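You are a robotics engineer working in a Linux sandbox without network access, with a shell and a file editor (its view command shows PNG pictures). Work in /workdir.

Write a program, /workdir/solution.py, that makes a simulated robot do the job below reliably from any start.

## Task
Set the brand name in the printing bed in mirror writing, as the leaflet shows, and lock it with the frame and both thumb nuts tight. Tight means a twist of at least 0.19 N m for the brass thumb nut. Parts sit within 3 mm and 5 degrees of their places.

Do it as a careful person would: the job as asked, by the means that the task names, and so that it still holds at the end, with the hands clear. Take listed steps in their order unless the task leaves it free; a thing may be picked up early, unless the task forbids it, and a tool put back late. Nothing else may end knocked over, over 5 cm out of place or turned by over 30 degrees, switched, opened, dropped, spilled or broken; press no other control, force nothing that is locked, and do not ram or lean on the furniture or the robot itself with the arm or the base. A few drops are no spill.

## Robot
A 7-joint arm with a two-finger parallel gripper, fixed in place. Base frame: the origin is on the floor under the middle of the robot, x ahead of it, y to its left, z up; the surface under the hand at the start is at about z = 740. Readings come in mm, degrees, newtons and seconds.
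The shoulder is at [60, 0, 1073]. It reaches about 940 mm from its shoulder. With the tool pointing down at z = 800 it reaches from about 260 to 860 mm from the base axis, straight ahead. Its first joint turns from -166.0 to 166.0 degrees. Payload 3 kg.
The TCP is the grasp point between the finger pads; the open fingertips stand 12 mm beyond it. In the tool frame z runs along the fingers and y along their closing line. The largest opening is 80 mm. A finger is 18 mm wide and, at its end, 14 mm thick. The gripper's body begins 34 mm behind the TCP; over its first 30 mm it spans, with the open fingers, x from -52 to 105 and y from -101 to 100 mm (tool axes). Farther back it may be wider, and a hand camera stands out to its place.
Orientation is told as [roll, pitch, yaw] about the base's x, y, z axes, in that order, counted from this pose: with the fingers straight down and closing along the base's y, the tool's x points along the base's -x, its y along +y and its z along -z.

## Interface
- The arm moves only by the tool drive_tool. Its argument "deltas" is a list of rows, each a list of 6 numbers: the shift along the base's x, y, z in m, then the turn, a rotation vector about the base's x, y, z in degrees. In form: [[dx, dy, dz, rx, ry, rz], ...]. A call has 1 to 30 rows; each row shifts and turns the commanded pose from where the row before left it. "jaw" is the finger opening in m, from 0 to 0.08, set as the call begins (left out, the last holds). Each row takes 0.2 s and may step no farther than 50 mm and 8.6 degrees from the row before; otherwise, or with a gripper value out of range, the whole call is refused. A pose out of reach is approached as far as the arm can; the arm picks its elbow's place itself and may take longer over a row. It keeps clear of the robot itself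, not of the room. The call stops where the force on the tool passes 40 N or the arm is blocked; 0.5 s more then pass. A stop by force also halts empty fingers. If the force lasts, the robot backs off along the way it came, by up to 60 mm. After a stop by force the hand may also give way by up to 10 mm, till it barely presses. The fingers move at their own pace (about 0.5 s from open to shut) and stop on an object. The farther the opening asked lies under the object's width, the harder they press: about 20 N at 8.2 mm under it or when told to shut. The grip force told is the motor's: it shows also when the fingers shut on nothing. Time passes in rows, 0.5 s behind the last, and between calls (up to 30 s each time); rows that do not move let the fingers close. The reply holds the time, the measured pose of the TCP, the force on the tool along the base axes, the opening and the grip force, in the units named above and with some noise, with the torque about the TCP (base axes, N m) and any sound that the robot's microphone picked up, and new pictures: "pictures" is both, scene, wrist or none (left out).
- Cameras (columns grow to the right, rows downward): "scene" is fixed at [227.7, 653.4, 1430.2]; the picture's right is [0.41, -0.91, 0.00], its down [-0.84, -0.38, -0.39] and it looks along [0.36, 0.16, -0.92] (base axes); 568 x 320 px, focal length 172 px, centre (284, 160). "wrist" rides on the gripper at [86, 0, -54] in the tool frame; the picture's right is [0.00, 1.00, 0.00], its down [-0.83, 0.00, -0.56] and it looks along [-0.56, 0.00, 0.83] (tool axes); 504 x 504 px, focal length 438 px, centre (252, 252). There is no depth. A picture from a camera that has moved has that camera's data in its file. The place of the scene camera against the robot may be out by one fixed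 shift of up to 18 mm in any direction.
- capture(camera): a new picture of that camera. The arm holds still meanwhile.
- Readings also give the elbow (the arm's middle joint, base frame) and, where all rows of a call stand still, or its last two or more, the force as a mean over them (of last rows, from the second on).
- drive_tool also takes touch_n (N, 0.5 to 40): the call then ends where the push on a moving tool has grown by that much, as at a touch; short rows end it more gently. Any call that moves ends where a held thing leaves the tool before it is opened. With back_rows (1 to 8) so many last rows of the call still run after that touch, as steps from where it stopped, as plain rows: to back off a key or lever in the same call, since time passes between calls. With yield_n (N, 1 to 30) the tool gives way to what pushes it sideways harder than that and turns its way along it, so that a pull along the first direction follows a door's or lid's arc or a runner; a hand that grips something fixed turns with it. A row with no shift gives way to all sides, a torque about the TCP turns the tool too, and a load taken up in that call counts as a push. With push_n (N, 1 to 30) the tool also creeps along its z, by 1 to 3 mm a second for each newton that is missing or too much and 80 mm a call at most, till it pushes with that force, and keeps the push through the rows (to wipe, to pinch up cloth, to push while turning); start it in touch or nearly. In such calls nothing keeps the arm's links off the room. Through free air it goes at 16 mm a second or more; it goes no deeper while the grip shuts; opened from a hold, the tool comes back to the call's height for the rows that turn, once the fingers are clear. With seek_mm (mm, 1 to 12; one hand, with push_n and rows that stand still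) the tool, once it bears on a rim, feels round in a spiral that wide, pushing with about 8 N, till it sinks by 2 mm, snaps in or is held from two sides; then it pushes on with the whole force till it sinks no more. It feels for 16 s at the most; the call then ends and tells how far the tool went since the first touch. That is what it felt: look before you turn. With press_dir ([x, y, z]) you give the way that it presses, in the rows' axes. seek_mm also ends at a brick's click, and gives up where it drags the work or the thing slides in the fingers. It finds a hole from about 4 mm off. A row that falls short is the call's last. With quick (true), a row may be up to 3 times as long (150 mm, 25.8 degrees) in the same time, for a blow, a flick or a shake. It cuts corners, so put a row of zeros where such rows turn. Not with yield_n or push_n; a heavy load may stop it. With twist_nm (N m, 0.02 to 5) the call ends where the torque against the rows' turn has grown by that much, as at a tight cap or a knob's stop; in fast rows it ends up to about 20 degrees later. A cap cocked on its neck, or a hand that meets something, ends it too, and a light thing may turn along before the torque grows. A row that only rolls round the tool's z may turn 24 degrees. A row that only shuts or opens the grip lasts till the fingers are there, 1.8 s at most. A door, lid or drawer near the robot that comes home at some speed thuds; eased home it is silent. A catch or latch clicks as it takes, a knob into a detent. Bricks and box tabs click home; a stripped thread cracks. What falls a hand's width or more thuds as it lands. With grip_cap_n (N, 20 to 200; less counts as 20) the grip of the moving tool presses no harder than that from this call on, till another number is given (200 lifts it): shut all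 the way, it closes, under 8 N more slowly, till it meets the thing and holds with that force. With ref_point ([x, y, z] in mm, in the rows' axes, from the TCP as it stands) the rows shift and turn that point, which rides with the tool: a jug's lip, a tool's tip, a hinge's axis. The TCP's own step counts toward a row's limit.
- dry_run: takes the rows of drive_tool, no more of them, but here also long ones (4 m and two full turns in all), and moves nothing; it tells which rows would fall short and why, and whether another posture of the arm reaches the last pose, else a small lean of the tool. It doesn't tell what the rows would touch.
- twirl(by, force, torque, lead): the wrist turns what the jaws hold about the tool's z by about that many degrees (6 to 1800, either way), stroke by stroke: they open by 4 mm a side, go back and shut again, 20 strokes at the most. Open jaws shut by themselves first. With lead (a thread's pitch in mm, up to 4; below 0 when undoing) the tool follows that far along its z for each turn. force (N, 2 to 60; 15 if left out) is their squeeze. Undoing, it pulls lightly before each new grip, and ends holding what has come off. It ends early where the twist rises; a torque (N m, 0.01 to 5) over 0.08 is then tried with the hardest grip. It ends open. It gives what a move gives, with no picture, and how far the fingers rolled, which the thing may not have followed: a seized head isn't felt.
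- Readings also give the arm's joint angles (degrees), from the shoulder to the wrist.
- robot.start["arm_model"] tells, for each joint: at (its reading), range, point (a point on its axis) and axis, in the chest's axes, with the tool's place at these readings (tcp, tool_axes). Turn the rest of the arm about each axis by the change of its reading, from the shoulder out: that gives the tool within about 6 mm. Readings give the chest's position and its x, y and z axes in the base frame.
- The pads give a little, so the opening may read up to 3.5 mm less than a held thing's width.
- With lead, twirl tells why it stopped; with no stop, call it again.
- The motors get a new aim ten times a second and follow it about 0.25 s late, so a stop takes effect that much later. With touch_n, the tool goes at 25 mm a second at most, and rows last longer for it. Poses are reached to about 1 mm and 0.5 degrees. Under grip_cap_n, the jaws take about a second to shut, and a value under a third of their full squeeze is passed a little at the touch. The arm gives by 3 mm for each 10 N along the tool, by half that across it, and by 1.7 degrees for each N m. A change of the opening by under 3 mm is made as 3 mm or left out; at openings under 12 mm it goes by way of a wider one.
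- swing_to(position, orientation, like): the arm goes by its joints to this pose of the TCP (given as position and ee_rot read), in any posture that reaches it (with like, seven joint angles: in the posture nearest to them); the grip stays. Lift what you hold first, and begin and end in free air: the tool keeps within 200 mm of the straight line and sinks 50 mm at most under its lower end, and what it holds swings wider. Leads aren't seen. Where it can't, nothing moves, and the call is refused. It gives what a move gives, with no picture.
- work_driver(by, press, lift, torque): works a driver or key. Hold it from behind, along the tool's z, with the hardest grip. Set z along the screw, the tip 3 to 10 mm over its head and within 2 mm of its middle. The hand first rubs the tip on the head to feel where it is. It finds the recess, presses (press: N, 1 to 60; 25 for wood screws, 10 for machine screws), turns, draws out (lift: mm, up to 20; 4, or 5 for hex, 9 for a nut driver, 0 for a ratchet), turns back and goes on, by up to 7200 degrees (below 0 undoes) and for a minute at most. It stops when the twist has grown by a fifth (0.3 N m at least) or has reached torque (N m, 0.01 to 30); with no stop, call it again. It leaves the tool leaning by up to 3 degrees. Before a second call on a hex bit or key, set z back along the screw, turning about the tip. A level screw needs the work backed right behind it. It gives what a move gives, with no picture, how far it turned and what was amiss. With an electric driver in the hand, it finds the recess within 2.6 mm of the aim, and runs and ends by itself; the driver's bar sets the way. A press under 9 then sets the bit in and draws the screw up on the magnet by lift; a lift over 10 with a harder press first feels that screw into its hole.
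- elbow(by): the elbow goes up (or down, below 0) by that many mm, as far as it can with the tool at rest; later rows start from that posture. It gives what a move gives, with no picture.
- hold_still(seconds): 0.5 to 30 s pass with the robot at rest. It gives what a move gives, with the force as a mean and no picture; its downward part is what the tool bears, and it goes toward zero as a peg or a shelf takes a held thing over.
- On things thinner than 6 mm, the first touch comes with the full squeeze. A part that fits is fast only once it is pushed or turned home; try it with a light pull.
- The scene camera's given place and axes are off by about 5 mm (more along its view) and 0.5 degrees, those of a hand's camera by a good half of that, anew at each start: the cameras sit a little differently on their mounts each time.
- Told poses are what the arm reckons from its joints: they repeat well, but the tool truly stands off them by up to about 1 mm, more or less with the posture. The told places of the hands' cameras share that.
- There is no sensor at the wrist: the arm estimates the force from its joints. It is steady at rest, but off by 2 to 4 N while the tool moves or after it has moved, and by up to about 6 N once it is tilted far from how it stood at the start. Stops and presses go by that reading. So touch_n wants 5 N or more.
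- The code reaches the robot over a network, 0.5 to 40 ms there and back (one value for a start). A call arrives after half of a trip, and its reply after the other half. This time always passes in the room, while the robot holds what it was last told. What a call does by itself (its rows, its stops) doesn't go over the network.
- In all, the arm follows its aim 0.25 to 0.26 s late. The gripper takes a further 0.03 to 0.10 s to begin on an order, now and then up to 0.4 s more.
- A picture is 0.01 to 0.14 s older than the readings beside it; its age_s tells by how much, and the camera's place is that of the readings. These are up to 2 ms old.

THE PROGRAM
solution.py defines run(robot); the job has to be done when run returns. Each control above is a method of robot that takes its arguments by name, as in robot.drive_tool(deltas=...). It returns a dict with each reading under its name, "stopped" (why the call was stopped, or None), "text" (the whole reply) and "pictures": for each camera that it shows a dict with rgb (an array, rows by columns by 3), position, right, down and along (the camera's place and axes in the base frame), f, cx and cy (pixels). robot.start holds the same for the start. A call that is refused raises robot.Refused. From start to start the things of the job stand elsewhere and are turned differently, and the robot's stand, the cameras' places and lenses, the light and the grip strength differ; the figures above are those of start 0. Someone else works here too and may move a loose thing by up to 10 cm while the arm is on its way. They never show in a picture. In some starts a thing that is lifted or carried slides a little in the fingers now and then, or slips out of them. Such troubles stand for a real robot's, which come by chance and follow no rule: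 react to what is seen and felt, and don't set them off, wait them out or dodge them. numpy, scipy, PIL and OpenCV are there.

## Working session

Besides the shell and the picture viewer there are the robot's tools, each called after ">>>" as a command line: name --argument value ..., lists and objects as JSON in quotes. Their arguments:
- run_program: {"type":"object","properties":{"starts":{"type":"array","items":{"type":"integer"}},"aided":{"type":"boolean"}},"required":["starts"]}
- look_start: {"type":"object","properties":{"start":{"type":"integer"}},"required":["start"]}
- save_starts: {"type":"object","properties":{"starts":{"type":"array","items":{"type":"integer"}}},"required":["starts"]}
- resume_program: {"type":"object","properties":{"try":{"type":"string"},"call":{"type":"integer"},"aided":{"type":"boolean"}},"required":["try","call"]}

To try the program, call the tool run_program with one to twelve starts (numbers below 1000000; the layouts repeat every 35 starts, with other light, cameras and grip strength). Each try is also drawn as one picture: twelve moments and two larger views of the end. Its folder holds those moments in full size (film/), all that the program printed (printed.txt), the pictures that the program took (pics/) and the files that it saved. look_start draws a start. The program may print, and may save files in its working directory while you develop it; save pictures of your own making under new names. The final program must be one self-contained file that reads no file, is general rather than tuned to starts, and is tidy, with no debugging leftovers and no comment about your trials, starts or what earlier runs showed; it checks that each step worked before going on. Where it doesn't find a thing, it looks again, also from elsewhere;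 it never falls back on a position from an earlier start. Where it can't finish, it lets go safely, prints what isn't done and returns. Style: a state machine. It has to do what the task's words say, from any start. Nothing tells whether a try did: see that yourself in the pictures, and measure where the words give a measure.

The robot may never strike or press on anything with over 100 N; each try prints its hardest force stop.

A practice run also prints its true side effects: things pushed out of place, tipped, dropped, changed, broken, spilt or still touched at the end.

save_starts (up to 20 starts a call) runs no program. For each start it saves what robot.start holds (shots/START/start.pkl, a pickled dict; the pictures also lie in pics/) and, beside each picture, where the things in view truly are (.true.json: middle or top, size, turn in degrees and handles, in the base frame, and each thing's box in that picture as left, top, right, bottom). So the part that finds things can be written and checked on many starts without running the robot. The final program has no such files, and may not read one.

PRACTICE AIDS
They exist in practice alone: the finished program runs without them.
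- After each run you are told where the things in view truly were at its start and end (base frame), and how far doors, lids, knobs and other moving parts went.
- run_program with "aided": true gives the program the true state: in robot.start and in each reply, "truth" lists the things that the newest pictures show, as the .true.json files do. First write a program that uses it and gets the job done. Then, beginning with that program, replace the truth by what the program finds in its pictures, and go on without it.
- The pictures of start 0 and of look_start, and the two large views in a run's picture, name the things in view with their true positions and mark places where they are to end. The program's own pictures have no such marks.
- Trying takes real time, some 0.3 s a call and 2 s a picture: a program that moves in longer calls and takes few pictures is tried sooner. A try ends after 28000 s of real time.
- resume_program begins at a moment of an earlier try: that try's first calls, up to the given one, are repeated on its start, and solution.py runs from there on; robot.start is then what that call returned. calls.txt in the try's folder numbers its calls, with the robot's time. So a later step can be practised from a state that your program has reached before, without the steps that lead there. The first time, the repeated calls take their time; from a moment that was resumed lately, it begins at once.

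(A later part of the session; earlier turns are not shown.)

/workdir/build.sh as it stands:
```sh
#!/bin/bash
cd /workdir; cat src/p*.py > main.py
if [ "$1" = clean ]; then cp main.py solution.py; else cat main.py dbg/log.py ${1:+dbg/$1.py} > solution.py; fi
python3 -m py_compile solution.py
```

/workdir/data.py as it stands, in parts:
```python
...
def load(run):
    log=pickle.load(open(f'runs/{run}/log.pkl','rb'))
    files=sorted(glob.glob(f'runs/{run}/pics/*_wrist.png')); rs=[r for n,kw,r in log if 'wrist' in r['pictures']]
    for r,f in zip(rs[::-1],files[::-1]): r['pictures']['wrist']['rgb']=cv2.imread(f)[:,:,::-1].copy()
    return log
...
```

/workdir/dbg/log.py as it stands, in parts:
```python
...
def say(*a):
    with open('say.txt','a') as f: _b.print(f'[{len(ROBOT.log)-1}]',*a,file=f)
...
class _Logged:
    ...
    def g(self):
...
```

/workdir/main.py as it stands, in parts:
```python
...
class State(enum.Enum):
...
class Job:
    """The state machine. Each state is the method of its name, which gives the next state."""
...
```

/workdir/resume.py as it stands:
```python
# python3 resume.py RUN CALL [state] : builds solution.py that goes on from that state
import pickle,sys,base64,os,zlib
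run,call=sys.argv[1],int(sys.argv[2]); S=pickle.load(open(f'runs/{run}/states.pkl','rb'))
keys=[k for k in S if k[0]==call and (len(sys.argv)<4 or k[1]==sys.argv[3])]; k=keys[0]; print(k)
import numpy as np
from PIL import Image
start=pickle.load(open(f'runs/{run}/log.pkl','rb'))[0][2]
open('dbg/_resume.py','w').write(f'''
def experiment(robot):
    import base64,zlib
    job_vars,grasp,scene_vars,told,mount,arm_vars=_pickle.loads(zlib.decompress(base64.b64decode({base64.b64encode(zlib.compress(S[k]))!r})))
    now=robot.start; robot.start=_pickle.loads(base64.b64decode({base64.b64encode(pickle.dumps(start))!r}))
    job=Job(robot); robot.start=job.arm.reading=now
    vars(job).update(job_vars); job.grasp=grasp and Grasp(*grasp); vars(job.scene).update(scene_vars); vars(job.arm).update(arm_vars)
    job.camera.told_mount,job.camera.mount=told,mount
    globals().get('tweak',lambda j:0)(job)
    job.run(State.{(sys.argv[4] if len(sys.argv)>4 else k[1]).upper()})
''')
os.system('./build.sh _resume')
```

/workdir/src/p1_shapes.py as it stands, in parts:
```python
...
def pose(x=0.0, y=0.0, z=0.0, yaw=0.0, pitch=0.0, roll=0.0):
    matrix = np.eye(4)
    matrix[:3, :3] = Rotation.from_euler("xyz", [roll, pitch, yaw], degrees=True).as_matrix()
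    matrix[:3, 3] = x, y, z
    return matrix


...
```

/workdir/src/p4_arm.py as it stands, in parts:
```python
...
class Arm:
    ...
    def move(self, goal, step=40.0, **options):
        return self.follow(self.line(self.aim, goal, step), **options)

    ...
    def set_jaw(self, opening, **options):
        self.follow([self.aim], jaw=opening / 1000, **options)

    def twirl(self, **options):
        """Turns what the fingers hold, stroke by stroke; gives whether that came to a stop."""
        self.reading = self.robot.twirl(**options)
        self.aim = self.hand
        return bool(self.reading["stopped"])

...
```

>>> run_program --starts '[0,4,6,8,9,19,22,27,30,32,33,34]' --aided true

```text
start 0: the program ran to its end; ended at 2825 s after 661 calls; force stops 0; side effects: none; picture: runs/017_start0/film.png
truly, at the start (base frame, mm): letter m block middle [156.0, 732.0, 756.0], turned 19.0 degrees; letter a block middle [228.0, 483.0, 756.0], turned -6.0 degrees; letter r block middle [571.0, 411.0, 756.0], turned 25.0 degrees; letter l block middle [441.0, 312.0, 756.0], turned -161.0 degrees; letter i block middle [361.0, 310.0, 756.0], turned 163.0 degrees; letter c block middle [104.0, 632.0, 756.0], turned -132.0 degrees; letter o block middle [323.0, 387.0, 756.0], turned 13.0 degrees; letter t block middle [107.0, 784.0, 756.0], turned -106.0 degrees; locking frame middle [255.0, 777.0, 742.0], turned -47.0 degrees; brass thumb nut middle [227.0, 660.0, 747.0], turned 20.0 degrees; brass thumb nut middle [561.0, 346.0, 747.0], turned -141.0 degrees; printing bed middle [359.0, 501.0, 759.0], turned -45.0 degrees; frame rest middle [440.0, 582.0, 747.0], turned -45.0 degrees
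truly, at the end (base frame, mm): letter m block middle [402.0, 428.0, 768.0], turned -52.0 degrees; letter a block middle [385.0, 451.0, 768.0], turned -52.0 degrees; letter r block middle [370.0, 470.0, 768.0], turned -52.0 degrees; letter l block middle [357.0, 487.0, 768.0], turned -52.0 degrees; letter i block middle [347.0, 500.0, 768.0], turned -52.0 degrees; letter c block middle [336.0, 514.0, 768.0], turned -52.0 degrees; letter o block middle [321.0, 532.0, 768.0], turned 128.0 degrees; letter t block middle [307.0, 550.0, 768.0], turned -52.0 degrees; locking frame middle [355.0, 488.0, 764.0], turned -52.0 degrees; brass thumb nut middle [436.0, 385.0, 774.0], turned -13.0 degrees; brass thumb nut middle [561.0, 346.0, 747.0], turned -141.0 degrees; printing bed middle [356.0, 488.0, 759.0], turned -52.0 degrees; frame rest middle [440.0, 582.0, 747.0], turned -45.0 degrees; leaflet middle [644.0, 685.0, 873.0], turned -39.0 degrees
Not done: first nut, second nut. Last trouble: the first nut didn't get tight.
real 3717 cpu 16 calls 662

start 4: the program ran to its end; ended at 561 s after 262 calls; force stops 0; side effects: none; picture: runs/017_start4/film.png
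truly, at the start (base frame, mm): letter m block middle [151.0, 689.0, 756.0], turned 28.0 degrees; letter a block middle [220.0, 400.0, 756.0], turned 125.0 degrees; letter r block middle [379.0, 301.0, 756.0], turned 98.0 degrees; letter l block middle [575.0, 305.0, 756.0], turned 134.0 degrees; letter i block middle [422.0, 259.0, 756.0], turned -101.0 degrees; letter c block middle [303.0, 791.0, 756.0], turned -142.0 degrees; letter o block middle [525.0, 251.0, 756.0], turned 47.0 degrees; letter t block middle [32.0, 633.0, 756.0], turned -77.0 degrees; locking frame middle [447.0, 592.0, 756.0], turned 134.0 degrees; brass thumb nut middle [254.0, 481.0, 747.0], turned -136.0 degrees; brass thumb nut middle [322.0, 438.0, 747.0], turned -159.0 degrees; printing bed middle [359.0, 501.0, 759.0], turned -45.0 degrees; frame rest middle [410.0, 577.0, 747.0], turned -46.0 degrees; leaflet middle [577.0, 758.0, 873.0], turned -51.0 degrees
truly, at the end (base frame, mm): letter m block middle [413.0, 447.0, 768.0], turned -45.0 degrees; letter a block middle [393.0, 467.0, 768.0], turned -45.0 degrees; letter r block middle [376.0, 484.0, 768.0], turned -45.0 degrees; letter l block middle [360.0, 499.0, 768.0], turned -45.0 degrees; letter c block middle [336.0, 523.0, 768.0], turned -46.0 degrees; letter o block middle [320.0, 540.0, 768.0], turned 135.0 degrees; letter t block middle [303.0, 557.0, 768.0], turned -45.0 degrees; locking frame middle [452.0, 597.0, 753.0], turned 134.0 degrees; brass thumb nut middle [254.0, 481.0, 747.0], turned -136.0 degrees; frame rest middle [414.0, 570.0, 747.0], turned -46.0 degrees; printing bed middle [359.0, 501.0, 759.0], turned -45.0 degrees; leaflet middle [577.0, 758.0, 873.0], turned -51.0 degrees
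truly, parts that move: light switch rocker turns from -7 (shut) to 7 (open) degrees: 7 at the start, 7 to 7 on the way, 7 at the end
Not done: frame, first nut, second nut. Last trouble: there is no free place for the part 'frame'.
real 616 cpu 72 calls 263

start 6: the program ran to its end; ended at 536 s after 248 calls; force stops 0; side effects: none; picture: runs/017_start6/film.png
truly, at the start (base frame, mm): letter m block middle [579.0, 491.0, 756.0], turned 15.0 degrees; letter a block middle [603.0, 600.0, 756.0], turned -161.0 degrees; letter r block middle [495.0, 251.0, 756.0], turned -171.0 degrees; letter l block middle [728.0, 23.0, 756.0], turned 18.0 degrees; letter i block middle [623.0, 36.0, 756.0], turned -151.0 degrees; letter c block middle [508.0, 459.0, 756.0], turned 133.0 degrees; letter o block middle [533.0, 365.0, 756.0], turned -160.0 degrees; letter t block middle [495.0, 97.0, 756.0], turned -3.0 degrees; locking frame middle [717.0, 400.0, 751.0], turned -97.0 degrees; brass thumb nut middle [475.0, 542.0, 747.0], turned -111.0 degrees; brass thumb nut middle [687.0, 83.0, 747.0], turned 34.0 degrees; pour cone middle [518.0, 690.0, 758.0], turned -180.0 degrees
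truly, at the end (base frame, mm): locking frame middle [667.0, 450.0, 751.0], turned 120.0 degrees; brass thumb nut middle [475.0, 542.0, 747.0], turned -111.0 degrees; corner post middle [618.0, 700.0, 775.0], turned -90.0 degrees; corner post middle [698.0, 700.0, 775.0], turned -90.0 degrees; pour cone middle [518.0, 690.0, 758.0], turned -180.0 degrees; corner post middle [618.0, 780.0, 775.0], turned -90.0 degrees; corner post middle [698.0, 780.0, 775.0], turned -90.0 degrees; printing bed middle [608.0, 250.0, 759.0], turned -90.0 degrees
Not done: frame, first nut, second nut. Last trouble: the part 'frame' wasn't put down.
real 574 cpu 20 calls 249

start 8: the program ran to its end; ended at 295 s after 152 calls; force stops 0; side effects: none; picture: runs/017_start8/film.png
truly, at the start (base frame, mm): letter m block middle [297.0, 488.0, 756.0], turned -151.0 degrees; letter a block middle [210.0, 502.0, 756.0], turned 138.0 degrees; letter r block middle [366.0, 430.0, 756.0], turned 67.0 degrees; letter l block middle [595.0, 411.0, 756.0], turned -108.0 degrees; letter i block middle [353.0, 350.0, 756.0], turned -140.0 degrees; letter c block middle [348.0, 829.0, 756.0], turned 21.0 degrees; letter o block middle [509.0, 340.0, 756.0], turned -38.0 degrees; letter t block middle [217.0, 730.0, 756.0], turned 119.0 degrees; locking frame middle [485.0, 583.0, 756.0], turned -42.0 degrees; brass thumb nut middle [147.0, 667.0, 747.0], turned -168.0 degrees; brass thumb nut middle [648.0, 450.0, 747.0], turned -47.0 degrees; printing bed middle [394.0, 536.0, 759.0], turned -45.0 degrees
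truly, at the end (base frame, mm): letter m block middle [448.0, 482.0, 768.0], turned -45.0 degrees; letter a block middle [429.0, 503.0, 768.0], turned -45.0 degrees; letter r block middle [411.0, 520.0, 768.0], turned -45.0 degrees; letter l block middle [396.0, 535.0, 768.0], turned -45.0 degrees; letter i block middle [384.0, 547.0, 768.0], turned -45.0 degrees; letter c block middle [348.0, 829.0, 756.0], turned 21.0 degrees; letter o block middle [509.0, 340.0, 756.0], turned -38.0 degrees; letter t block middle [217.0, 730.0, 756.0], turned 119.0 degrees; locking frame middle [485.0, 583.0, 756.0], turned -42.0 degrees; brass thumb nut middle [147.0, 667.0, 747.0], turned -168.0 degrees; brass thumb nut middle [648.0, 450.0, 747.0], turned -47.0 degrees; printing bed middle [394.0, 536.0, 759.0], turned -45.0 degrees; frame rest middle [485.0, 583.0, 747.0], turned -42.0 degrees; leaflet middle [641.0, 734.0, 873.0], turned -45.0 degrees
Not done: C, O, T, frame, first nut, second nut. Last trouble: the part 'C' can't be reached.
real 278 cpu 10 calls 153

start 9: the program ran to its end; ended at 3081 s after 620 calls; force stops 0; side effects: none; picture: runs/017_start9/film.png
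truly, at the start (base frame, mm): letter m block middle [32.0, 801.0, 756.0], turned -59.0 degrees; letter a block middle [95.0, 506.0, 756.0], turned -59.0 degrees; letter r block middle [567.0, 613.0, 756.0], turned 72.0 degrees; letter l block middle [402.0, 412.0, 756.0], turned -178.0 degrees; letter i block middle [301.0, 438.0, 756.0], turned 102.0 degrees; letter c block middle [-9.0, 656.0, 756.0], turned 107.0 degrees; letter o block middle [496.0, 452.0, 756.0], turned 104.0 degrees; letter t block middle [112.0, 698.0, 756.0], turned 84.0 degrees; locking frame middle [433.0, 693.0, 751.0], turned -175.0 degrees; brass thumb nut middle [531.0, 526.0, 747.0], turned 57.0 degrees; printing bed middle [300.0, 558.0, 759.0], turned 0.0 degrees; frame rest middle [300.0, 673.0, 747.0], turned 0.0 degrees
truly, at the end (base frame, mm): letter m block middle [370.0, 556.0, 768.0], turned 1.0 degrees; letter a block middle [342.0, 555.0, 768.0], turned 1.0 degrees; letter r block middle [317.0, 555.0, 768.0], turned 1.0 degrees; letter l block middle [296.0, 554.0, 768.0], turned 1.0 degrees; letter i block middle [279.0, 554.0, 768.0], turned -179.0 degrees; letter c block middle [262.0, 553.0, 768.0], turned 1.0 degrees; letter o block middle [239.0, 553.0, 768.0], turned -179.0 degrees; letter t block middle [216.0, 552.0, 768.0], turned 1.0 degrees; locking frame middle [296.0, 554.0, 764.0], turned 1.0 degrees; brass thumb nut middle [426.0, 557.0, 774.0], turned 150.0 degrees; brass thumb nut middle [166.0, 550.0, 774.0], turned 124.0 degrees; printing bed middle [296.0, 553.0, 759.0], turned 1.0 degrees; frame rest middle [304.0, 672.0, 747.0], turned 0.0 degrees
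truly, parts that move: light switch rocker turns from -7 (shut) to 7 (open) degrees: 7 at the start, 7 to 7 on the way, 7 at the end
real 3987 cpu 21 calls 621

start 19: the program ran to its end; ended at 366 s after 133 calls; force stops 0; side effects: none; picture: runs/017_start19/film.png
truly, at the start (base frame, mm): letter m block middle [539.0, 582.0, 756.0], turned -133.0 degrees; letter a block middle [567.0, 422.0, 756.0], turned 164.0 degrees; letter r block middle [834.0, 43.0, 756.0], turned 89.0 degrees; letter l block middle [495.0, 163.0, 756.0], turned -92.0 degrees; letter i block middle [551.0, 29.0, 756.0], turned -75.0 degrees; letter c block middle [536.0, 216.0, 756.0], turned 67.0 degrees; letter o block middle [803.0, -75.0, 756.0], turned 20.0 degrees; letter t block middle [517.0, 327.0, 756.0], turned -45.0 degrees; locking frame middle [825.0, 227.0, 751.0], turned 94.0 degrees; brass thumb nut middle [646.0, 481.0, 747.0], turned -38.0 degrees; brass thumb nut middle [578.0, 270.0, 747.0], turned 68.0 degrees
truly, at the end (base frame, mm): letter m block middle [658.0, 124.0, 768.0], turned -90.0 degrees; letter a block middle [658.0, 153.0, 768.0], turned -90.0 degrees; letter r block middle [844.0, 50.0, 751.0], turned -63.0 degrees; letter l block middle [495.0, 163.0, 756.0], turned -92.0 degrees; letter i block middle [551.0, 29.0, 756.0], turned -75.0 degrees; letter c block middle [536.0, 216.0, 756.0], turned 67.0 degrees; letter o block middle [803.0, -75.0, 756.0], turned 20.0 degrees; letter t block middle [517.0, 327.0, 756.0], turned -45.0 degrees; locking frame middle [825.0, 227.0, 751.0], turned 94.0 degrees; brass thumb nut middle [646.0, 481.0, 747.0], turned -38.0 degrees; brass thumb nut middle [578.0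, 270.0, 747.0], turned 68.0 degrees; printing bed middle [658.0, 200.0, 759.0], turned -90.0 degrees
Not done: R, L, I, C, O, T, frame, first nut, second nut. Last trouble: the part 'R' wasn't found.
real 333 cpu 19 calls 134

start 22: the program ran to its end; ended at 356 s after 180 calls; force stops 0; side effects: none; picture: runs/017_start22/film.png
truly, at the start (base frame, mm): letter m block middle [266.0, 552.0, 756.0], turned -137.0 degrees; letter a block middle [263.0, 428.0, 756.0], turned 100.0 degrees; letter r block middle [467.0, 315.0, 756.0], turned 10.0 degrees; letter l block middle [601.0, 379.0, 756.0], turned -38.0 degrees; letter i block middle [569.0, 404.0, 756.0], turned 125.0 degrees; letter c block middle [207.0, 689.0, 756.0], turned -45.0 degrees; letter o block middle [392.0, 408.0, 756.0], turned 114.0 degrees; letter t block middle [388.0, 814.0, 756.0], turned -55.0 degrees; locking frame middle [466.0, 626.0, 756.0], turned -40.0 degrees; brass thumb nut middle [319.0, 394.0, 747.0], turned -176.0 degrees
truly, at the end (base frame, mm): letter m block middle [448.0, 482.0, 768.0], turned -45.0 degrees; letter a block middle [429.0, 502.0, 768.0], turned -45.0 degrees; letter r block middle [411.0, 519.0, 768.0], turned -45.0 degrees; letter l block middle [396.0, 535.0, 768.0], turned -45.0 degrees; letter i block middle [384.0, 547.0, 768.0], turned 135.0 degrees; letter c block middle [371.0, 559.0, 768.0], turned -45.0 degrees; letter o block middle [355.0, 576.0, 768.0], turned 135.0 degrees; letter t block middle [388.0, 814.0, 756.0], turned -55.0 degrees; locking frame middle [466.0, 626.0, 756.0], turned -40.0 degrees; brass thumb nut middle [319.0, 394.0, 747.0], turned -176.0 degrees; printing bed middle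 [395.0, 536.0, 759.0], turned -45.0 degrees; frame rest middle [466.0, 626.0, 747.0], turned -40.0 degrees; leaflet middle [694.0, 675.0, 873.0], turned -48.0 degrees
truly, parts that move: light switch rocker turns from -7 (shut) to 7 (open) degrees: 7 at the start, 7 to 7 on the way, 7 at the end
Not done: T, frame, first nut, second nut. Last trouble: the part 'T' can't be reached.
real 341 cpu 11 calls 181

start 27: the program ran to its end; ended at 285 s after 104 calls; force stops 0; side effects: none; picture: runs/017_start27/film.png
truly, at the start (base frame, mm): letter m block middle [621.0, 183.0, 756.0], turned -12.0 degrees; letter a block middle [609.0, 284.0, 756.0], turned -7.0 degrees; letter r block middle [563.0, 216.0, 756.0], turned 2.0 degrees; letter l block middle [592.0, 34.0, 756.0], turned -175.0 degrees; letter i block middle [552.0, 136.0, 756.0], turned -96.0 degrees; letter c block middle [550.0, 361.0, 756.0], turned -26.0 degrees; letter o block middle [706.0, -10.0, 756.0], turned -66.0 degrees; letter t block middle [718.0, 541.0, 756.0], turned -133.0 degrees; locking frame middle [841.0, 346.0, 755.0], turned 100.0 degrees; brass thumb nut middle [676.0, 444.0, 747.0], turned -28.0 degrees; brass thumb nut middle [741.0, -65.0, 747.0], turned -31.0 degrees
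truly, at the end (base frame, mm): letter m block middle [708.0, 124.0, 768.0], turned -90.0 degrees; letter a block middle [584.0, 188.0, 756.0], turned -95.0 degrees; letter r block middle [550.0, 217.0, 756.0], turned -19.0 degrees; letter l block middle [592.0, 34.0, 756.0], turned -175.0 degrees; letter i block middle [552.0, 136.0, 756.0], turned -96.0 degrees; letter c block middle [550.0, 361.0, 756.0], turned -26.0 degrees; letter o block middle [706.0, -10.0, 756.0], turned -66.0 degrees; letter t block middle [718.0, 541.0, 756.0], turned -133.0 degrees; locking frame middle [841.0, 346.0, 755.0], turned 100.0 degrees; brass thumb nut middle [676.0, 444.0, 747.0], turned -28.0 degrees; brass thumb nut middle [741.0, -65.0, 747.0], turned -31.0 degrees; printing bed middle [708.0, 200.0, 759.0], turned -90.0 degrees
truly, parts that move: light switch rocker turns from -7 (shut) to 7 (open) degrees: 7 at the start, 7 to 7 on the way, 7 at the end
Not done: A, R, L, I, C, O, T, frame, first nut, second nut. Last trouble: the part 'A' wasn't found.
real 277 cpu 14 calls 105

start 30: the program ran to its end; ended at 1372 s after 416 calls; force stops 0; side effects: none; picture: runs/017_start30/film.png
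truly, at the start (base frame, mm): letter m block middle [96.0, 709.0, 756.0], turned -159.0 degrees; letter a block middle [402.0, 719.0, 756.0], turned -129.0 degrees; letter r block middle [575.0, 547.0, 756.0], turned 124.0 degrees; letter l block middle [425.0, 352.0, 756.0], turned 149.0 degrees; letter i block middle [414.0, 259.0, 756.0], turned 107.0 degrees; letter c block middle [79.0, 603.0, 756.0], turned 64.0 degrees; letter o block middle [302.0, 335.0, 756.0], turned -54.0 degrees; letter t block middle [137.0, 757.0, 756.0], turned -37.0 degrees; locking frame middle [500.0, 482.0, 751.0], turned -46.0 degrees; brass thumb nut middle [293.0, 399.0, 747.0], turned -113.0 degrees; brass thumb nut middle [230.0, 412.0, 747.0], turned 38.0 degrees; printing bed middle [324.0, 536.0, 759.0], turned -45.0 degrees; frame rest middle [405.0, 618.0, 747.0], turned -45.0 degrees
truly, at the end (base frame, mm): letter m block middle [376.0, 481.0, 768.0], turned -45.0 degrees; letter a block middle [357.0, 501.0, 768.0], turned -45.0 degrees; letter r block middle [339.0, 518.0, 768.0], turned -45.0 degrees; letter l block middle [324.0, 534.0, 768.0], turned -45.0 degrees; letter i block middle [312.0, 545.0, 768.0], turned 135.0 degrees; letter c block middle [300.0, 558.0, 768.0], turned -45.0 degrees; letter o block middle [284.0, 574.0, 768.0], turned -45.0 degrees; letter t block middle [268.0, 591.0, 768.0], turned -46.0 degrees; locking frame middle [323.0, 534.0, 764.0], turned -45.0 degrees; brass thumb nut middle [232.0, 627.0, 774.0], turned -92.0 degrees; brass thumb nut middle [414.0, 442.0, 774.0], turned 48.0 degrees; printing bed middle [323.0, 534.0, 759.0], turned -45.0 degrees; frame rest middle [405.0, 619.0, 747.0], turned -44.0 degrees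; leaflet middle [500.0, 824.0, 873.0], turned -49.0 degrees
real 1654 cpu 15 calls 417

start 32: the program ran to its end; ended at 259 s after 90 calls; force stops 0; side effects: none; picture: runs/017_start32/film.png
truly, at the start (base frame, mm): letter m block middle [154.0, 676.0, 756.0], turned 122.0 degrees; letter a block middle [301.0, 757.0, 756.0], turned 63.0 degrees; letter r block middle [460.0, 350.0, 756.0], turned -27.0 degrees; letter l block middle [376.0, 352.0, 756.0], turned -71.0 degrees; letter i block middle [413.0, 411.0, 756.0], turned 100.0 degrees; letter c block middle [270.0, 452.0, 756.0], turned 153.0 degrees; letter o block middle [524.0, 318.0, 756.0], turned 15.0 degrees; letter t block middle [191.0, 784.0, 756.0], turned 80.0 degrees; locking frame middle [461.0, 693.0, 756.0], turned -46.0 degrees; brass thumb nut middle [341.0, 829.0, 747.0], turned -164.0 degrees; brass thumb nut middle [595.0, 404.0, 747.0], turned 173.0 degrees; printing bed middle [394.0, 536.0, 759.0], turned -45.0 degrees; frame rest middle [453.0, 655.0, 747.0], turned -41.0 degrees
truly, at the end (base frame, mm): letter m block middle [393.0, 536.0, 774.0], turned -11.0 degrees; letter a block middle [301.0, 757.0, 756.0], turned 63.0 degrees; letter r block middle [460.0, 350.0, 756.0], turned -27.0 degrees; letter l block middle [376.0, 352.0, 756.0], turned -71.0 degrees; letter i block middle [413.0, 411.0, 756.0], turned 100.0 degrees; letter c block middle [270.0, 452.0, 756.0], turned 153.0 degrees; letter o block middle [524.0, 318.0, 756.0], turned 15.0 degrees; letter t block middle [191.0, 784.0, 756.0], turned 80.0 degrees; locking frame middle [461.0, 693.0, 756.0], turned -46.0 degrees; brass thumb nut middle [341.0, 829.0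, 747.0], turned -164.0 degrees; brass thumb nut middle [595.0, 404.0, 747.0], turned 173.0 degrees; printing bed middle [394.0, 536.0, 759.0], turned -45.0 degrees
Not done: M, A, R, L, I, C, O, T, frame, first nut, second nut. Last trouble: the part 'M' wasn't found.
real 252 cpu 13 calls 91

start 33: the program ran to its end; ended at 361 s after 172 calls; force stops 1, the hardest at 40 N; side effects: none; picture: runs/017_start33/film.png
truly, at the start (base frame, mm): letter m block middle [197.0, 686.0, 756.0], turned -135.0 degrees; letter a block middle [76.0, 626.0, 756.0], turned -141.0 degrees; letter r block middle [210.0, 426.0, 756.0], turned 102.0 degrees; letter l block middle [445.0, 202.0, 756.0], turned -129.0 degrees; letter i block middle [570.0, 474.0, 756.0], turned -90.0 degrees; letter c block middle [200.0, 818.0, 756.0], turned -160.0 degrees; letter o block middle [480.0, 297.0, 756.0], turned 88.0 degrees; letter t block middle [281.0, 462.0, 756.0], turned 19.0 degrees; locking frame middle [411.0, 678.0, 751.0], turned 135.0 degrees; brass thumb nut middle [135.0, 500.0, 747.0], turned -141.0 degrees; brass thumb nut middle [500.0, 366.0, 747.0], turned -34.0 degrees; printing bed middle [359.0, 501.0, 759.0], turned -45.0 degrees; frame rest middle [440.0, 582.0, 747.0], turned -45.0 degrees
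truly, at the end (base frame, mm): letter m block middle [413.0, 447.0, 768.0], turned -45.0 degrees; letter a block middle [393.0, 467.0, 768.0], turned -45.0 degrees; letter r block middle [376.0, 484.0, 768.0], turned -45.0 degrees; letter l block middle [361.0, 499.0, 768.0], turned -45.0 degrees; letter i block middle [348.0, 512.0, 768.0], turned -45.0 degrees; letter c block middle [198.0, 880.0, 756.0], turned -159.0 degrees; letter t block middle [281.0, 462.0, 756.0], turned 19.0 degrees; locking frame middle [411.0, 678.0, 751.0], turned 135.0 degrees; brass thumb nut middle [135.0, 500.0, 747.0], turned -141.0 degrees; brass thumb nut middle [500.0, 366.0, 747.0], turned -34.0 degrees; printing bed middle [359.0, 501.0, 759.0], turned -45.0 degrees; frame rest middle [440.0, 582.0, 747.0], turned -45.0 degrees; leaflet middle [523.0, 787.0, 873.0], turned -44.0 degrees
Not done: C, O, T, frame, first nut, second nut. Last trouble: the part 'C' can't be reached.
real 340 cpu 11 calls 173

start 34: the program ran to its end; ended at 477 s after 188 calls; force stops 0; side effects: none; picture: runs/017_start34/film.png
truly, at the start (base frame, mm): letter m block middle [57.0, 513.0, 756.0], turned -124.0 degrees; letter a block middle [28.0, 737.0, 756.0], turned 99.0 degrees; letter r block middle [242.0, 343.0, 756.0], turned 141.0 degrees; letter l block middle [199.0, 293.0, 756.0], turned 51.0 degrees; letter i block middle [599.0, 330.0, 756.0], turned 93.0 degrees; letter c block middle [173.0, 697.0, 756.0], turned -115.0 degrees; letter o block middle [449.0, 183.0, 756.0], turned 76.0 degrees; letter t block middle [136.0, 366.0, 756.0], turned 36.0 degrees; locking frame middle [347.0, 505.0, 756.0], turned 141.0 degrees; brass thumb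 nut middle [92.0, 428.0, 747.0], turned 155.0 degrees; brass thumb nut middle [256.0, 235.0, 747.0], turned -5.0 degrees; printing bed middle [288.0, 430.0, 759.0], turned -45.0 degrees; frame rest middle [357.0, 519.0, 747.0], turned -43.0 degrees; pour cone middle [-86.0, 677.0, 758.0], turned -135.0 degrees; corner post middle [-23.0, 755.0, 775.0], turned -45.0 degrees
truly, at the end (base frame, mm): letter m block middle [342.0, 377.0, 768.0], turned -45.0 degrees; letter a block middle [323.0, 396.0, 768.0], turned -45.0 degrees; letter r block middle [305.0, 413.0, 768.0], turned -45.0 degrees; letter l block middle [289.0, 430.0, 768.0], turned -45.0 degrees; letter i block middle [277.0, 441.0, 768.0], turned 135.0 degrees; letter c block middle [258.0, 460.0, 773.0], turned -48.0 degrees; letter o block middle [449.0, 183.0, 756.0], turned 76.0 degrees; letter t block middle [136.0, 366.0, 756.0], turned 36.0 degrees; locking frame middle [347.0, 505.0, 756.0], turned 141.0 degrees; brass thumb nut middle [92.0, 428.0, 747.0], turned 155.0 degrees; frame rest middle [357.0, 519.0, 747.0], turned -43.0 degrees; printing bed middle [288.0, 430.0, 759.0], turned -45.0 degrees; leaflet middle [486.0, 687.0, 873.0], turned -30.0 degrees
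Not done: C, O, T, frame, first nut, second nut. Last trouble: the arm was stopped on its way.
real 460 cpu 20 calls 189
```

```bash
cd /workdir; for s in 30; do echo == $s; sed -n '/SET first nut/,$p' runs/017_start$s/say.txt | cut -c1-210 | head -50; done; for s in 0 9; do echo == $s; grep twist runs/017_start$s/say.txt | grep -v twirl | awk '{printf "%s(%s) ", $3, $NF}'; echo; done
```

```text
== 30
[227] SET first nut t=467
[228]     held (0.6 -0.4 -13.2 | 0.5 -0.0 -60.0) change (0.6 -0.0 -0.4 | 0.1 0.1 -0.0) m0.93 s1.00
[228]     bed change (0.3 0.4 0.0 | 0.0 0.0 0.1) m0.47 s0.46
[235]     stop: touch [416.4, 444.3, 786.3] [0.6, -0.1, 0.4] 24.1 
[235] TIGHTEN first nut t=476
[236]     twirl [417.1, 444.0, 785.0] 37.8 {'stopped': None, 'fingers rolled': 1080.0}
[238]     twirl [416.9, 443.9, 783.6] 37.8 {'stopped': None, 'fingers rolled': 1080.0}
[240]     twirl [415.2, 443.6, 784.4] 37.5 {'stopped': 'the twist at the wrist rose to the torque asked for', 'fingers rolled': 286.0}
[250]     twist -0.02 [-0.05, -0.05, -0.04, 0.01, -0.04, 0.05, 0.02, -0.08] 0.0
[260]     twist 0.12 [0.36, 0.25, 0.16, 0.15, 0.22, 0.02, 0.04, 0.0] 31.3
[263] INSPECT first nut t=667
[264]     seated first nut ok (-0.2 0.0 0.2 | 0.0 0.0 -80.0) m0.97
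[264] TIGHTEN first nut t=670
[267]     twirl [415.6, 442.0, 785.2] 37.8 {'stopped': 'the twist at the wrist rose to the torque asked for', 'fingers rolled': 421.0}
[277]     twist -0.02 [-0.1, 0.0, 0.04, -0.02, -0.04, -0.07, -0.01, -0.01] 0.1
[287]     twist 0.20 [0.32, 0.38, 0.29, 0.28, 0.2, 0.09, 0.14, 0.0] 30.7
[290] INSPECT first nut t=740
[291]     seated first nut ok (-0.1 0.1 0.3 | 0.0 0.0 -80.0) m0.99
[291] LOCATE second nut t=743
[292]     grasp (0.0 0.0 14.0 | 0.0 0.0 60.0) (25.0, 0, True) at (76.9 -117.1 0.0 | 0.0 0.0 45.6)
[292] PICK second nut t=746
[297]     held (0.5 -0.4 -12.9 | 0.4 -0.1 -60.0) change (0.3 -0.4 0.2 | 0.1 -0.4 -0.0) m0.87 s1.00
[297]     width 24.1 force 31.2 [2.6, 0.4, -3.2]
[297] SET second nut t=756
[298]     held (1.1 -0.4 -13.4 | 0.3 0.1 -60.0) change (0.6 -0.0 -0.5 | 0.1 0.1 0.0) m0.94 s1.00
[298]     bed change (0.4 -0.0 -0.0 | 0.0 0.0 0.0) m1.00 s0.21
[301]     stop: touch [232.8, 627.5, 786.4] [0.9, 1.2, -0.7] 24.1 
[301] TIGHTEN second nut t=762
[302]     twirl [233.5, 628.1, 785.1] 37.8 {'stopped': None, 'fingers rolled': 1070.0}
[304]     twirl [233.2, 627.5, 782.1] 37.8 {'stopped': None, 'fingers rolled': 1080.0}
[306]     twirl [233.2, 627.7, 784.3] 37.8 {'stopped': 'the twist at the wrist rose to the torque asked for', 'fingers rolled': 336.0}
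[316]     twist -0.01 [0.09, 0.02, -0.04, -0.02, -0.07, 0.01, 0.04, 0.0] 0.0
[326]     twist 0.08 [0.24, 0.24, 0.1, 0.09, 0.0, -0.02, 0.05, 0.11] 31.4
[329] INSPECT second nut t=962
[330]     seated second nut ok (-0.2 -0.0 0.1 | 0.0 0.0 -100.0) m0.85
[330] TIGHTEN second nut t=965
[333]     twirl [232.6, 627.3, 785.2] 37.5 {'stopped': None, 'fingers rolled': 890.0}
[335]     twirl [233.5, 628.0, 785.6] 37.8 {'stopped': None, 'fingers rolled': 676.0}
[337]     twirl [233.6, 627.4, 784.9] 37.8 {'stopped': 'the twist at the wrist rose to the torque asked for', 'fingers rolled': 393.0}
[347]     twist 0.10 [0.09, 0.09, 0.03, 0.06, 0.12, 0.16, 0.09, 0.12] 0.0
[357]     twist 0.25 [-0.03, 0.22, 0.18, 0.4, 0.31, 0.26, 0.19, 0.18] 30.7
[360] INSPECT second nut t=1178
[361]     seated second nut ok (-0.2 -0.0 0.1 | 0.0 0.0 -100.0) m0.90
[361] TIGHTEN second nut t=1181
[364]     twirl [233.2, 627.2, 785.2] 37.8 {'stopped': 'the twist at the wrist rose to the torque asked for', 'fingers rolled': 637.0}
[374]     twist 0.03 [-0.05, 0.01, -0.02, -0.05, 0.0, 0.04, 0.13, 0.13] 0.1
[384]     twist 0.21 [0.08, 0.09, 0.19, 0.35, 0.21, 0.18, 0.26, 0.19] 31.3
[387] INSPECT second nut t=1262
[388]     seated second nut ok (-0.1 -0.1 0.1 | 0.0 0.0 -100.0) m0.89
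[388] TIGHTEN second nut t=1266
== 0
0.03(0.1) 0.18(20.3) -0.03(0.0) 0.10(19.3) 0.00(0.1) 0.11(20.4) -0.03(0.0) 0.10(20.3) -0.01(0.0) 0.06(20.6) -0.00(0.1) 0.04(20.3) -0.03(0.1) 0.07(19.8) -0.08(0.0) 0.00(19.8) -0.02(0.0) 0.04(20.5) -0.06(0.0) -0.05(19.7) 0.03(0.1) 0.03(20.4) -0.00(0.0) 0.01(19.8) -0.01(0.2) -0.01(20.3) -0.02(0.0) 0.04(19.7) 0.01(0.0) 0.01(20.4) -0.01(0.0) 0.05(19.9) 
== 9
-0.11(0.0) 0.14(23.2) 0.01(0.0) -0.01(23.5) -0.01(0.1) 0.14(23.3) -0.07(0.2) 0.03(22.9) -0.01(0.0) 0.07(23.2) 0.04(0.0) 0.09(23.0) -0.07(0.0) 0.02(23.3) 0.05(0.1) 0.13(23.1) -0.01(0.0) 0.02(23.0) -0.06(0.0) 0.07(22.8) -0.02(0.1) 0.08(22.7) -0.04(0.0) 0.11(22.8) -0.04(0.1) 0.22(23.2) 
```

```bash
cd /workdir; for s in 0 9; do echo == $s; sed -n '/SET first nut/,$p' runs/017_start$s/say.txt | grep -E "twirl|twist" | sed "s/'fingers rolled'//; s/'stopped': //; s/the twist at the wrist //" | cut -c1-150 | head -34; done; python3 - <<'E'
import pickle
for s in (0,4,6,8,9,19,22,27,30,32,33,34):
    log=pickle.load(open(f'/workdir/runs/017_start{s}/log.pkl','rb'))
    print(s,max(r['grip_force'] for n,k,r in log),end='; ')
print()
log=pickle.load(open(f'/workdir/runs/017_start0/log.pkl','rb'))
for n,k,r in log:
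    if n=='twirl' and r['stopped']:
        print([t['yaw'] for t in next((rr.get('truth',[]) for _,_,rr in log[log.index((n,k,r)):] if rr['pictures']),[]) if 'nut' in t['name'] and t['centre'][2]>760],[t['yaw'] for t in next((rr.get('truth',[]) for _,_,rr in log[log.index((n,k,r)):] if rr['pictures']),[]) if 'bed' in t['name']],end=' ')
E
```

```text
== 0
[196]     twirl [451.7, 409.7, 784.7] 38.2 {None, : 1090.0}
[198]     twirl [450.6, 409.4, 781.3] 37.8 {None, : 1070.0}
[200]     twirl [450.0, 408.6, 783.7] 37.4 {'rose to the torque asked for', : 642.0}
[210]     twist 0.03 [0.06, 0.01, -0.02, -0.01, 0.15, -0.04, 0.02, 0.12] 0.1
[220]     twist 0.18 [-0.12, 0.18, 0.13, 0.24, 0.21, 0.26, 0.1, 0.16] 20.3
[227]     twirl [450.0, 407.4, 785.3] 37.8 {None, : 611.0}
[229]     twirl [448.6, 406.7, 784.6] 37.4 {'rose to the torque asked for', : 484.0}
[239]     twist -0.03 [0.08, 0.01, -0.16, 0.1, -0.02, -0.03, -0.03, -0.11] 0.0
[249]     twist 0.10 [-0.09, -0.1, 0.11, 0.17, 0.2, 0.16, 0.19, -0.02] 19.3
[256]     twirl [448.3, 406.4, 784.9] 38.4 {None, : 1080.0}
[258]     twirl [448.6, 405.6, 784.1] 37.8 {None, : 429.0}
[260]     twirl [449.5, 405.0, 784.0] 37.8 {None, : 483.0}
[262]     twirl [447.7, 404.4, 784.4] 37.4 {'rose to the torque asked for', : 491.0}
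[272]     twist 0.00 [0.07, -0.07, 0.0, 0.02, -0.16, 0.05, 0.02, 0.15] 0.1
[282]     twist 0.11 [0.12, 0.22, 0.07, -0.08, 0.25, 0.12, 0.08, 0.12] 20.4
[289]     twirl [448.2, 403.8, 783.3] 38.4 {'rose to the torque asked for', : 261.0}
[299]     twist -0.03 [0.06, -0.01, -0.1, -0.06, -0.01, 0.12, -0.09, -0.09] 0.0
[309]     twist 0.10 [0.02, 0.0, 0.02, -0.02, 0.13, 0.18, 0.15, 0.24] 20.3
[316]     twirl [447.5, 401.7, 783.5] 38.4 {None, : 1080.0}
[318]     twirl [446.1, 402.8, 784.8] 38.2 {'rose to the torque asked for', : 415.0}
[328]     twist -0.01 [-0.06, -0.07, -0.14, -0.05, 0.1, 0.14, 0.02, -0.04] 0.0
[338]     twist 0.06 [0.13, 0.09, 0.06, -0.02, 0.05, 0.25, 0.12, -0.1] 20.6
[345]     twirl [444.5, 400.6, 786.6] 38.4 {None, : 1080.0}
[347]     twirl [445.6, 398.8, 783.6] 37.8 {None, : 499.0}
[349]     twirl [443.6, 398.4, 783.7] 37.4 {None, : 950.0}
[351]     twirl [443.5, 399.0, 785.7] 37.8 {None, : 489.0}
[353]     twirl [443.4, 397.6, 782.9] 37.4 {None, : 674.0}
[355]     twirl [443.1, 398.3, 782.3] 37.8 {None, : 559.0}
[366]     twist -0.00 [-0.18, 0.02, 0.0, -0.02, 0.1, -0.05, -0.08, 0.02] 0.1
[376]     twist 0.04 [0.16, 0.15, 0.12, -0.17, 0.09, -0.15, 0.02, 0.23] 20.3
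[383]     twirl [444.4, 397.1, 786.0] 38.0 {None, : 868.0}
[385]     twirl [444.7, 397.8, 782.7] 37.8 {None, : 504.0}
[387]     twirl [443.6, 397.3, 782.5] 37.8 {'rose to the torque asked for', : 632.0}
[397]     twist -0.03 [-0.12, 0.02, -0.01, 0.03, -0.09, -0.19, -0.04, 0.08] 0.1
== 9
[209]     twirl [430.6, 557.9, 785.4] 37.8 {None, : 1070.0}
[211]     twirl [430.1, 558.1, 782.7] 37.8 {None, : 900.0}
[213]     twirl [430.0, 557.3, 781.3] 38.0 {'rose to the torque asked for', : 554.0}
[223]     twist -0.11 [-0.08, -0.13, -0.08, -0.01, -0.1, -0.17, -0.17, -0.09] 0.0
[233]     twist 0.14 [0.33, 0.26, 0.32, 0.3, 0.21, -0.02, 0.01, -0.08] 23.2
[251]     twirl [169.8, 558.4, 786.0] 37.8 {None, : 1070.0}
[253]     twirl [170.1, 558.0, 781.9] 37.8 {None, : 1080.0}
[255]     twirl [169.7, 557.7, 784.5] 38.0 {None, : 900.0}
[257]     twirl [169.7, 556.9, 783.3] 38.0 {None, : 900.0}
[259]     twirl [169.4, 557.0, 784.6] 38.2 {'it turns too hard, or the strokes slip, at about 0.28 N m', : 432.0}
[269]     twist 0.01 [0.04, 0.06, 0.06, 0.0, -0.06, 0.01, -0.01, 0.01] 0.0
[279]     twist -0.01 [0.15, 0.1, 0.01, -0.03, -0.07, -0.05, 0.04, -0.05] 23.5
[286]     twirl [169.4, 556.8, 784.5] 37.8 {None, : 600.0}
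[288]     twirl [168.8, 556.7, 783.4] 37.3 {'rose to the torque asked for', : 190.0}
[298]     twist -0.01 [0.0, -0.1, -0.07, -0.07, 0.01, 0.02, 0.1, 0.04] 0.1
[308]     twist 0.14 [0.27, 0.36, 0.15, 0.14, 0.09, 0.09, 0.1, 0.04] 23.3
[315]     twirl [168.4, 556.6, 786.4] 38.0 {None, : 846.0}
[317]     twirl [168.5, 555.7, 784.3] 37.8 {None, : 540.0}
[319]     twirl [170.2, 554.6, 785.4] 37.8 {None, : 777.0}
[321]     twirl [167.8, 554.7, 783.8] 37.1 {None, : 906.0}
[323]     twirl [167.4, 553.5, 784.8] 38.0 {None, : 776.0}
[325]     twirl [168.0, 553.0, 784.3] 37.4 {None, : 1000.0}
[336]     twist -0.07 [0.0, -0.11, -0.03, -0.08, -0.04, -0.08, -0.07, -0.05] 0.2
[346]     twist 0.03 [-0.1, 0.08, 0.24, 0.04, 0.07, -0.07, -0.1, -0.08] 22.9
[353]     twirl [168.2, 555.3, 784.2] 38.4 {None, : 1070.0}
[355]     twirl [168.7, 554.7, 783.4] 38.4 {None, : 540.0}
[357]     twirl [167.9, 553.5, 783.6] 38.4 {None, : 720.0}
[359]     twirl [167.3, 554.0, 784.9] 38.4 {None, : 900.0}
[361]     twirl [167.3, 552.4, 783.4] 38.4 {None, : 900.0}
[363]     twirl [167.6, 552.3, 785.0] 38.4 {None, : 720.0}
[374]     twist -0.01 [-0.01, -0.08, 0.02, 0.09, 0.01, -0.05, -0.05, 0.0] 0.0
[384]     twist 0.07 [-0.1, -0.02, 0.04, 0.26, 0.17, 0.12, 0.05, -0.13] 23.2
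[391]     twirl [168.2, 555.3, 785.6] 38.4 {None, : 890.0}
[393]     twirl [168.4, 554.9, 782.4] 38.4 {None, : 900.0}
0 20.8; 4 45.8; 6 35.7; 8 20.6; 9 24.1; 19 22.9; 22 33.8; 27 37.4; 30 31.8; 32 42.0; 33 23.5; 34 32.7; 
[13.0] [-45.0] [8.0] [-46.0] [4.0] [-46.0] [3.0] [-47.0] [1.0] [-47.0] [-5.0] [-48.0] [-6.0] [-49.0] [-6.0] [-49.0] [-9.0] [-50.0] [-9.0] [-50.0] [-10.0] [-51.0] [-11.0] [-51.0] [-12.0] [-52.0] [-12.0] [-52.0] [-13.0] [-52.0] 
```

```bash
cd /workdir
python3 resume.py 014_start11 168 locate; cat > dbg/_probe.py <<'E'
def _nut(job):
    r=job.robot._r.capture(camera='wrist')
    b=[t['yaw'] for t in r['truth'] if 'bed' in t['name']]
    return [t['yaw'] for t in r['truth'] if 'nut' in t['name'] and t['centre'][2]>760],b
def _steps(job,steps):
    arm=job.arm
    for step in steps:
        arm.set_jaw(0.0); g=arm.reading; goal=arm.aim@pose(yaw=-step); arm.move(goal); r=arm.reading
        arm.aim=goal; arm.set_jaw(33); o=arm.reading; arm.aim=goal
        say('  step',step,'yaw %.1f %.1f'%(r['ee_rot'][2],o['ee_rot'][2]),'m',g['moment'][2],r['moment'][2],o['moment'][2],'d %.2f'%(r['moment'][2]-o['moment'][2]),'w',g['grip_width'],r['grip_width'],r['grip_force'],*_nut(job))
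E
cat dbg/_probe.py >> dbg/_resume.py; cat >> dbg/_resume.py <<'E'
def tighten(job):
    arm=job.arm; z=job.scene.table+43
    for k in range(2): arm.twirl(by=1800,lead=1.0)
    say(_nut(job)); h=arm.aim
    arm.move(pose(*h[:2,3],z,175))
    _steps(job,[30]*2+[15]*4+[6]*26)
    return State.DONE
Job.tighten=tighten
E
./build.sh _resume
```

```text
(168, 'locate')
```

>>> resume_program --try "014_start11" --call 168 --aided true

```text
start 11: the program ran to its end; ended at 563 s after 142 calls; force stops 0; side effects: none; picture: runs/018_start11/film.png
truly, at the start (base frame, mm): letter m block middle [270.0, 395.0, 756.0], turned 151.0 degrees; letter a block middle [184.0, 545.0, 756.0], turned -120.0 degrees; letter r block middle [377.0, 276.0, 756.0], turned -115.0 degrees; letter l block middle [604.0, 373.0, 756.0], turned 142.0 degrees; letter i block middle [662.0, 475.0, 756.0], turned -136.0 degrees; letter c block middle [168.0, 478.0, 756.0], turned 68.0 degrees; letter o block middle [494.0, 193.0, 756.0], turned 144.0 degrees; letter t block middle [97.0, 565.0, 756.0], turned 85.0 degrees; locking frame middle [456.0, 553.0, 756.0], turned -39.0 degrees; brass thumb nut middle [351.0, 372.0, 747.0], turned 99.0 degrees; brass thumb nut middle [685.0, 329.0, 747.0], turned -122.0 degrees; printing bed middle [394.0, 465.0, 759.0], turned -45.0 degrees; frame rest middle [456.0, 553.0, 747.0], turned -39.0 degrees
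truly, at the end (base frame, mm): letter m block middle [448.0, 412.0, 768.0], turned -45.0 degrees; letter a block middle [429.0, 432.0, 768.0], turned -45.0 degrees; letter r block middle [411.0, 448.0, 768.0], turned -45.0 degrees; letter c block middle [372.0, 488.0, 768.0], turned -45.0 degrees; letter o block middle [355.0, 504.0, 768.0], turned -45.0 degrees; letter t block middle [339.0, 521.0, 768.0], turned -46.0 degrees; locking frame middle [395.0, 465.0, 764.0], turned -45.0 degrees; brass thumb nut middle [351.0, 372.0, 747.0], turned 99.0 degrees; brass thumb nut middle [486.0, 373.0, 774.0], turned 131.0 degrees; printing bed middle [394.0, 465.0, 759.0], turned -45.0 degrees; frame rest middle [456.0, 554.0, 747.0], turned -39.0 degrees; leaflet middle [644.0, 722.0, 873.0], turned -48.0 degrees
real 378 cpu 1 calls 110
```

```bash
cd /workdir; cat runs/018_start11/say.txt | tail -38
```

```text
[7]     held (-0.3 0.2 -12.8 | -0.1 -0.3 -20.0) change (0.2 -0.0 -0.1 | -0.1 -0.2 0.0) m0.93 s1.00
[7]     bed change (-0.2 0.3 -0.0 | 0.0 0.0 0.1) m0.69 s0.39
[10]     stop: touch [486.4, 374.5, 786.3] [1.0, 0.1, 1.4] 23.8 
[11]     twirl [486.3, 372.9, 783.9] 38.0 {'stopped': None, 'fingers rolled': 1090.0}
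[12]     twirl [486.4, 373.4, 782.1] 37.7 {'stopped': None, 'fingers rolled': 900.0}
[12] ([130.0], [-45.0])
[16]   step 30 yaw -122.8 -122.8 m -0.05 -0.03 -0.03 d 0.00 w 23.5 23.5 39.0 [130.0] [-45.0]
[19]   step 30 yaw -122.8 -122.8 m -0.01 -0.01 0.01 d -0.02 w 23.5 23.5 38.5 [131.0] [-45.0]
[22]   step 15 yaw -122.8 -122.8 m 0.03 0.0 0.03 d -0.03 w 23.5 23.5 39.0 [131.0] [-45.0]
[25]   step 15 yaw -122.8 -122.8 m 0.03 0.02 0.03 d -0.01 w 23.5 23.5 38.5 [131.0] [-45.0]
[28]   step 15 yaw -122.8 -122.8 m 0.03 0.02 0.03 d -0.01 w 23.5 23.5 38.9 [131.0] [-45.0]
[31]   step 15 yaw -122.8 -122.8 m 0.02 0.02 0.03 d -0.01 w 23.5 23.5 38.9 [131.0] [-45.0]
[34]   step 6 yaw -122.8 -122.8 m 0.03 0.02 0.02 d 0.00 w 23.5 23.5 39.5 [131.0] [-45.0]
[37]   step 6 yaw -122.8 -122.8 m 0.03 0.02 0.03 d -0.01 w 23.5 23.5 39.3 [131.0] [-45.0]
[40]   step 6 yaw -122.8 -122.8 m 0.02 0.02 0.03 d -0.01 w 23.5 23.5 39.2 [131.0] [-45.0]
[43]   step 6 yaw -122.8 -122.8 m 0.02 0.02 0.02 d 0.00 w 23.5 23.5 38.9 [131.0] [-45.0]
[46]   step 6 yaw -122.8 -122.8 m 0.02 0.03 0.02 d 0.01 w 23.5 23.5 39.0 [131.0] [-45.0]
[49]   step 6 yaw -122.8 -122.8 m 0.01 0.03 0.03 d 0.00 w 23.5 23.5 38.9 [131.0] [-45.0]
[52]   step 6 yaw -122.8 -122.8 m 0.01 0.02 0.04 d -0.02 w 23.5 23.5 39.0 [131.0] [-45.0]
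[55]   step 6 yaw -122.8 -122.8 m 0.02 0.04 0.04 d 0.00 w 23.5 23.5 38.8 [131.0] [-45.0]
[58]   step 6 yaw -122.8 -122.8 m 0.03 0.02 0.03 d -0.01 w 23.5 23.5 39.0 [131.0] [-45.0]
[61]   step 6 yaw -122.8 -122.8 m 0.03 0.03 0.03 d 0.00 w 23.5 23.5 38.4 [131.0] [-45.0]
[64]   step 6 yaw -122.8 -122.8 m 0.03 0.03 0.03 d 0.00 w 23.5 23.5 38.0 [131.0] [-45.0]
[67]   step 6 yaw -122.8 -122.8 m 0.04 0.03 0.03 d 0.00 w 23.5 23.5 39.0 [131.0] [-45.0]
[70]   step 6 yaw -122.8 -122.8 m 0.03 0.04 0.04 d 0.00 w 23.5 23.5 39.3 [131.0] [-45.0]
[73]   step 6 yaw -122.8 -122.8 m 0.01 0.02 0.03 d -0.01 w 23.5 23.5 38.9 [131.0] [-45.0]
[76]   step 6 yaw -122.8 -122.8 m 0.02 0.02 0.03 d -0.01 w 23.5 23.5 38.7 [131.0] [-45.0]
[79]   step 6 yaw -122.8 -122.8 m 0.03 0.04 0.03 d 0.01 w 23.5 23.5 39.0 [131.0] [-45.0]
[82]   step 6 yaw -122.8 -122.8 m 0.03 0.03 0.04 d -0.01 w 23.5 23.5 39.4 [131.0] [-45.0]
[85]   step 6 yaw -122.8 -122.8 m 0.03 0.03 0.03 d 0.00 w 23.5 23.5 39.2 [131.0] [-45.0]
[88]   step 6 yaw -122.8 -122.8 m 0.04 0.04 0.05 d -0.01 w 23.5 23.5 39.1 [131.0] [-45.0]
[91]   step 6 yaw -122.8 -122.8 m 0.03 0.03 0.05 d -0.02 w 23.5 23.5 39.0 [131.0] [-45.0]
[94]   step 6 yaw -122.8 -122.8 m 0.04 0.03 0.04 d -0.01 w 23.5 23.5 38.7 [131.0] [-45.0]
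[97]   step 6 yaw -122.8 -122.8 m 0.04 0.03 0.03 d 0.00 w 23.5 23.5 38.5 [131.0] [-45.0]
[100]   step 6 yaw -122.8 -122.8 m 0.05 0.04 0.03 d 0.01 w 23.5 23.5 38.7 [131.0] [-45.0]
[103]   step 6 yaw -122.8 -122.8 m 0.04 0.04 0.05 d -0.01 w 23.5 23.5 39.1 [131.0] [-45.0]
[106]   step 6 yaw -122.8 -122.8 m 0.06 0.05 0.04 d 0.01 w 23.5 23.5 39.0 [131.0] [-45.0]
[109]   step 6 yaw -122.9 -122.9 m 0.03 0.04 0.05 d -0.01 w 23.5 23.5 38.6 [131.0] [-45.0]
```

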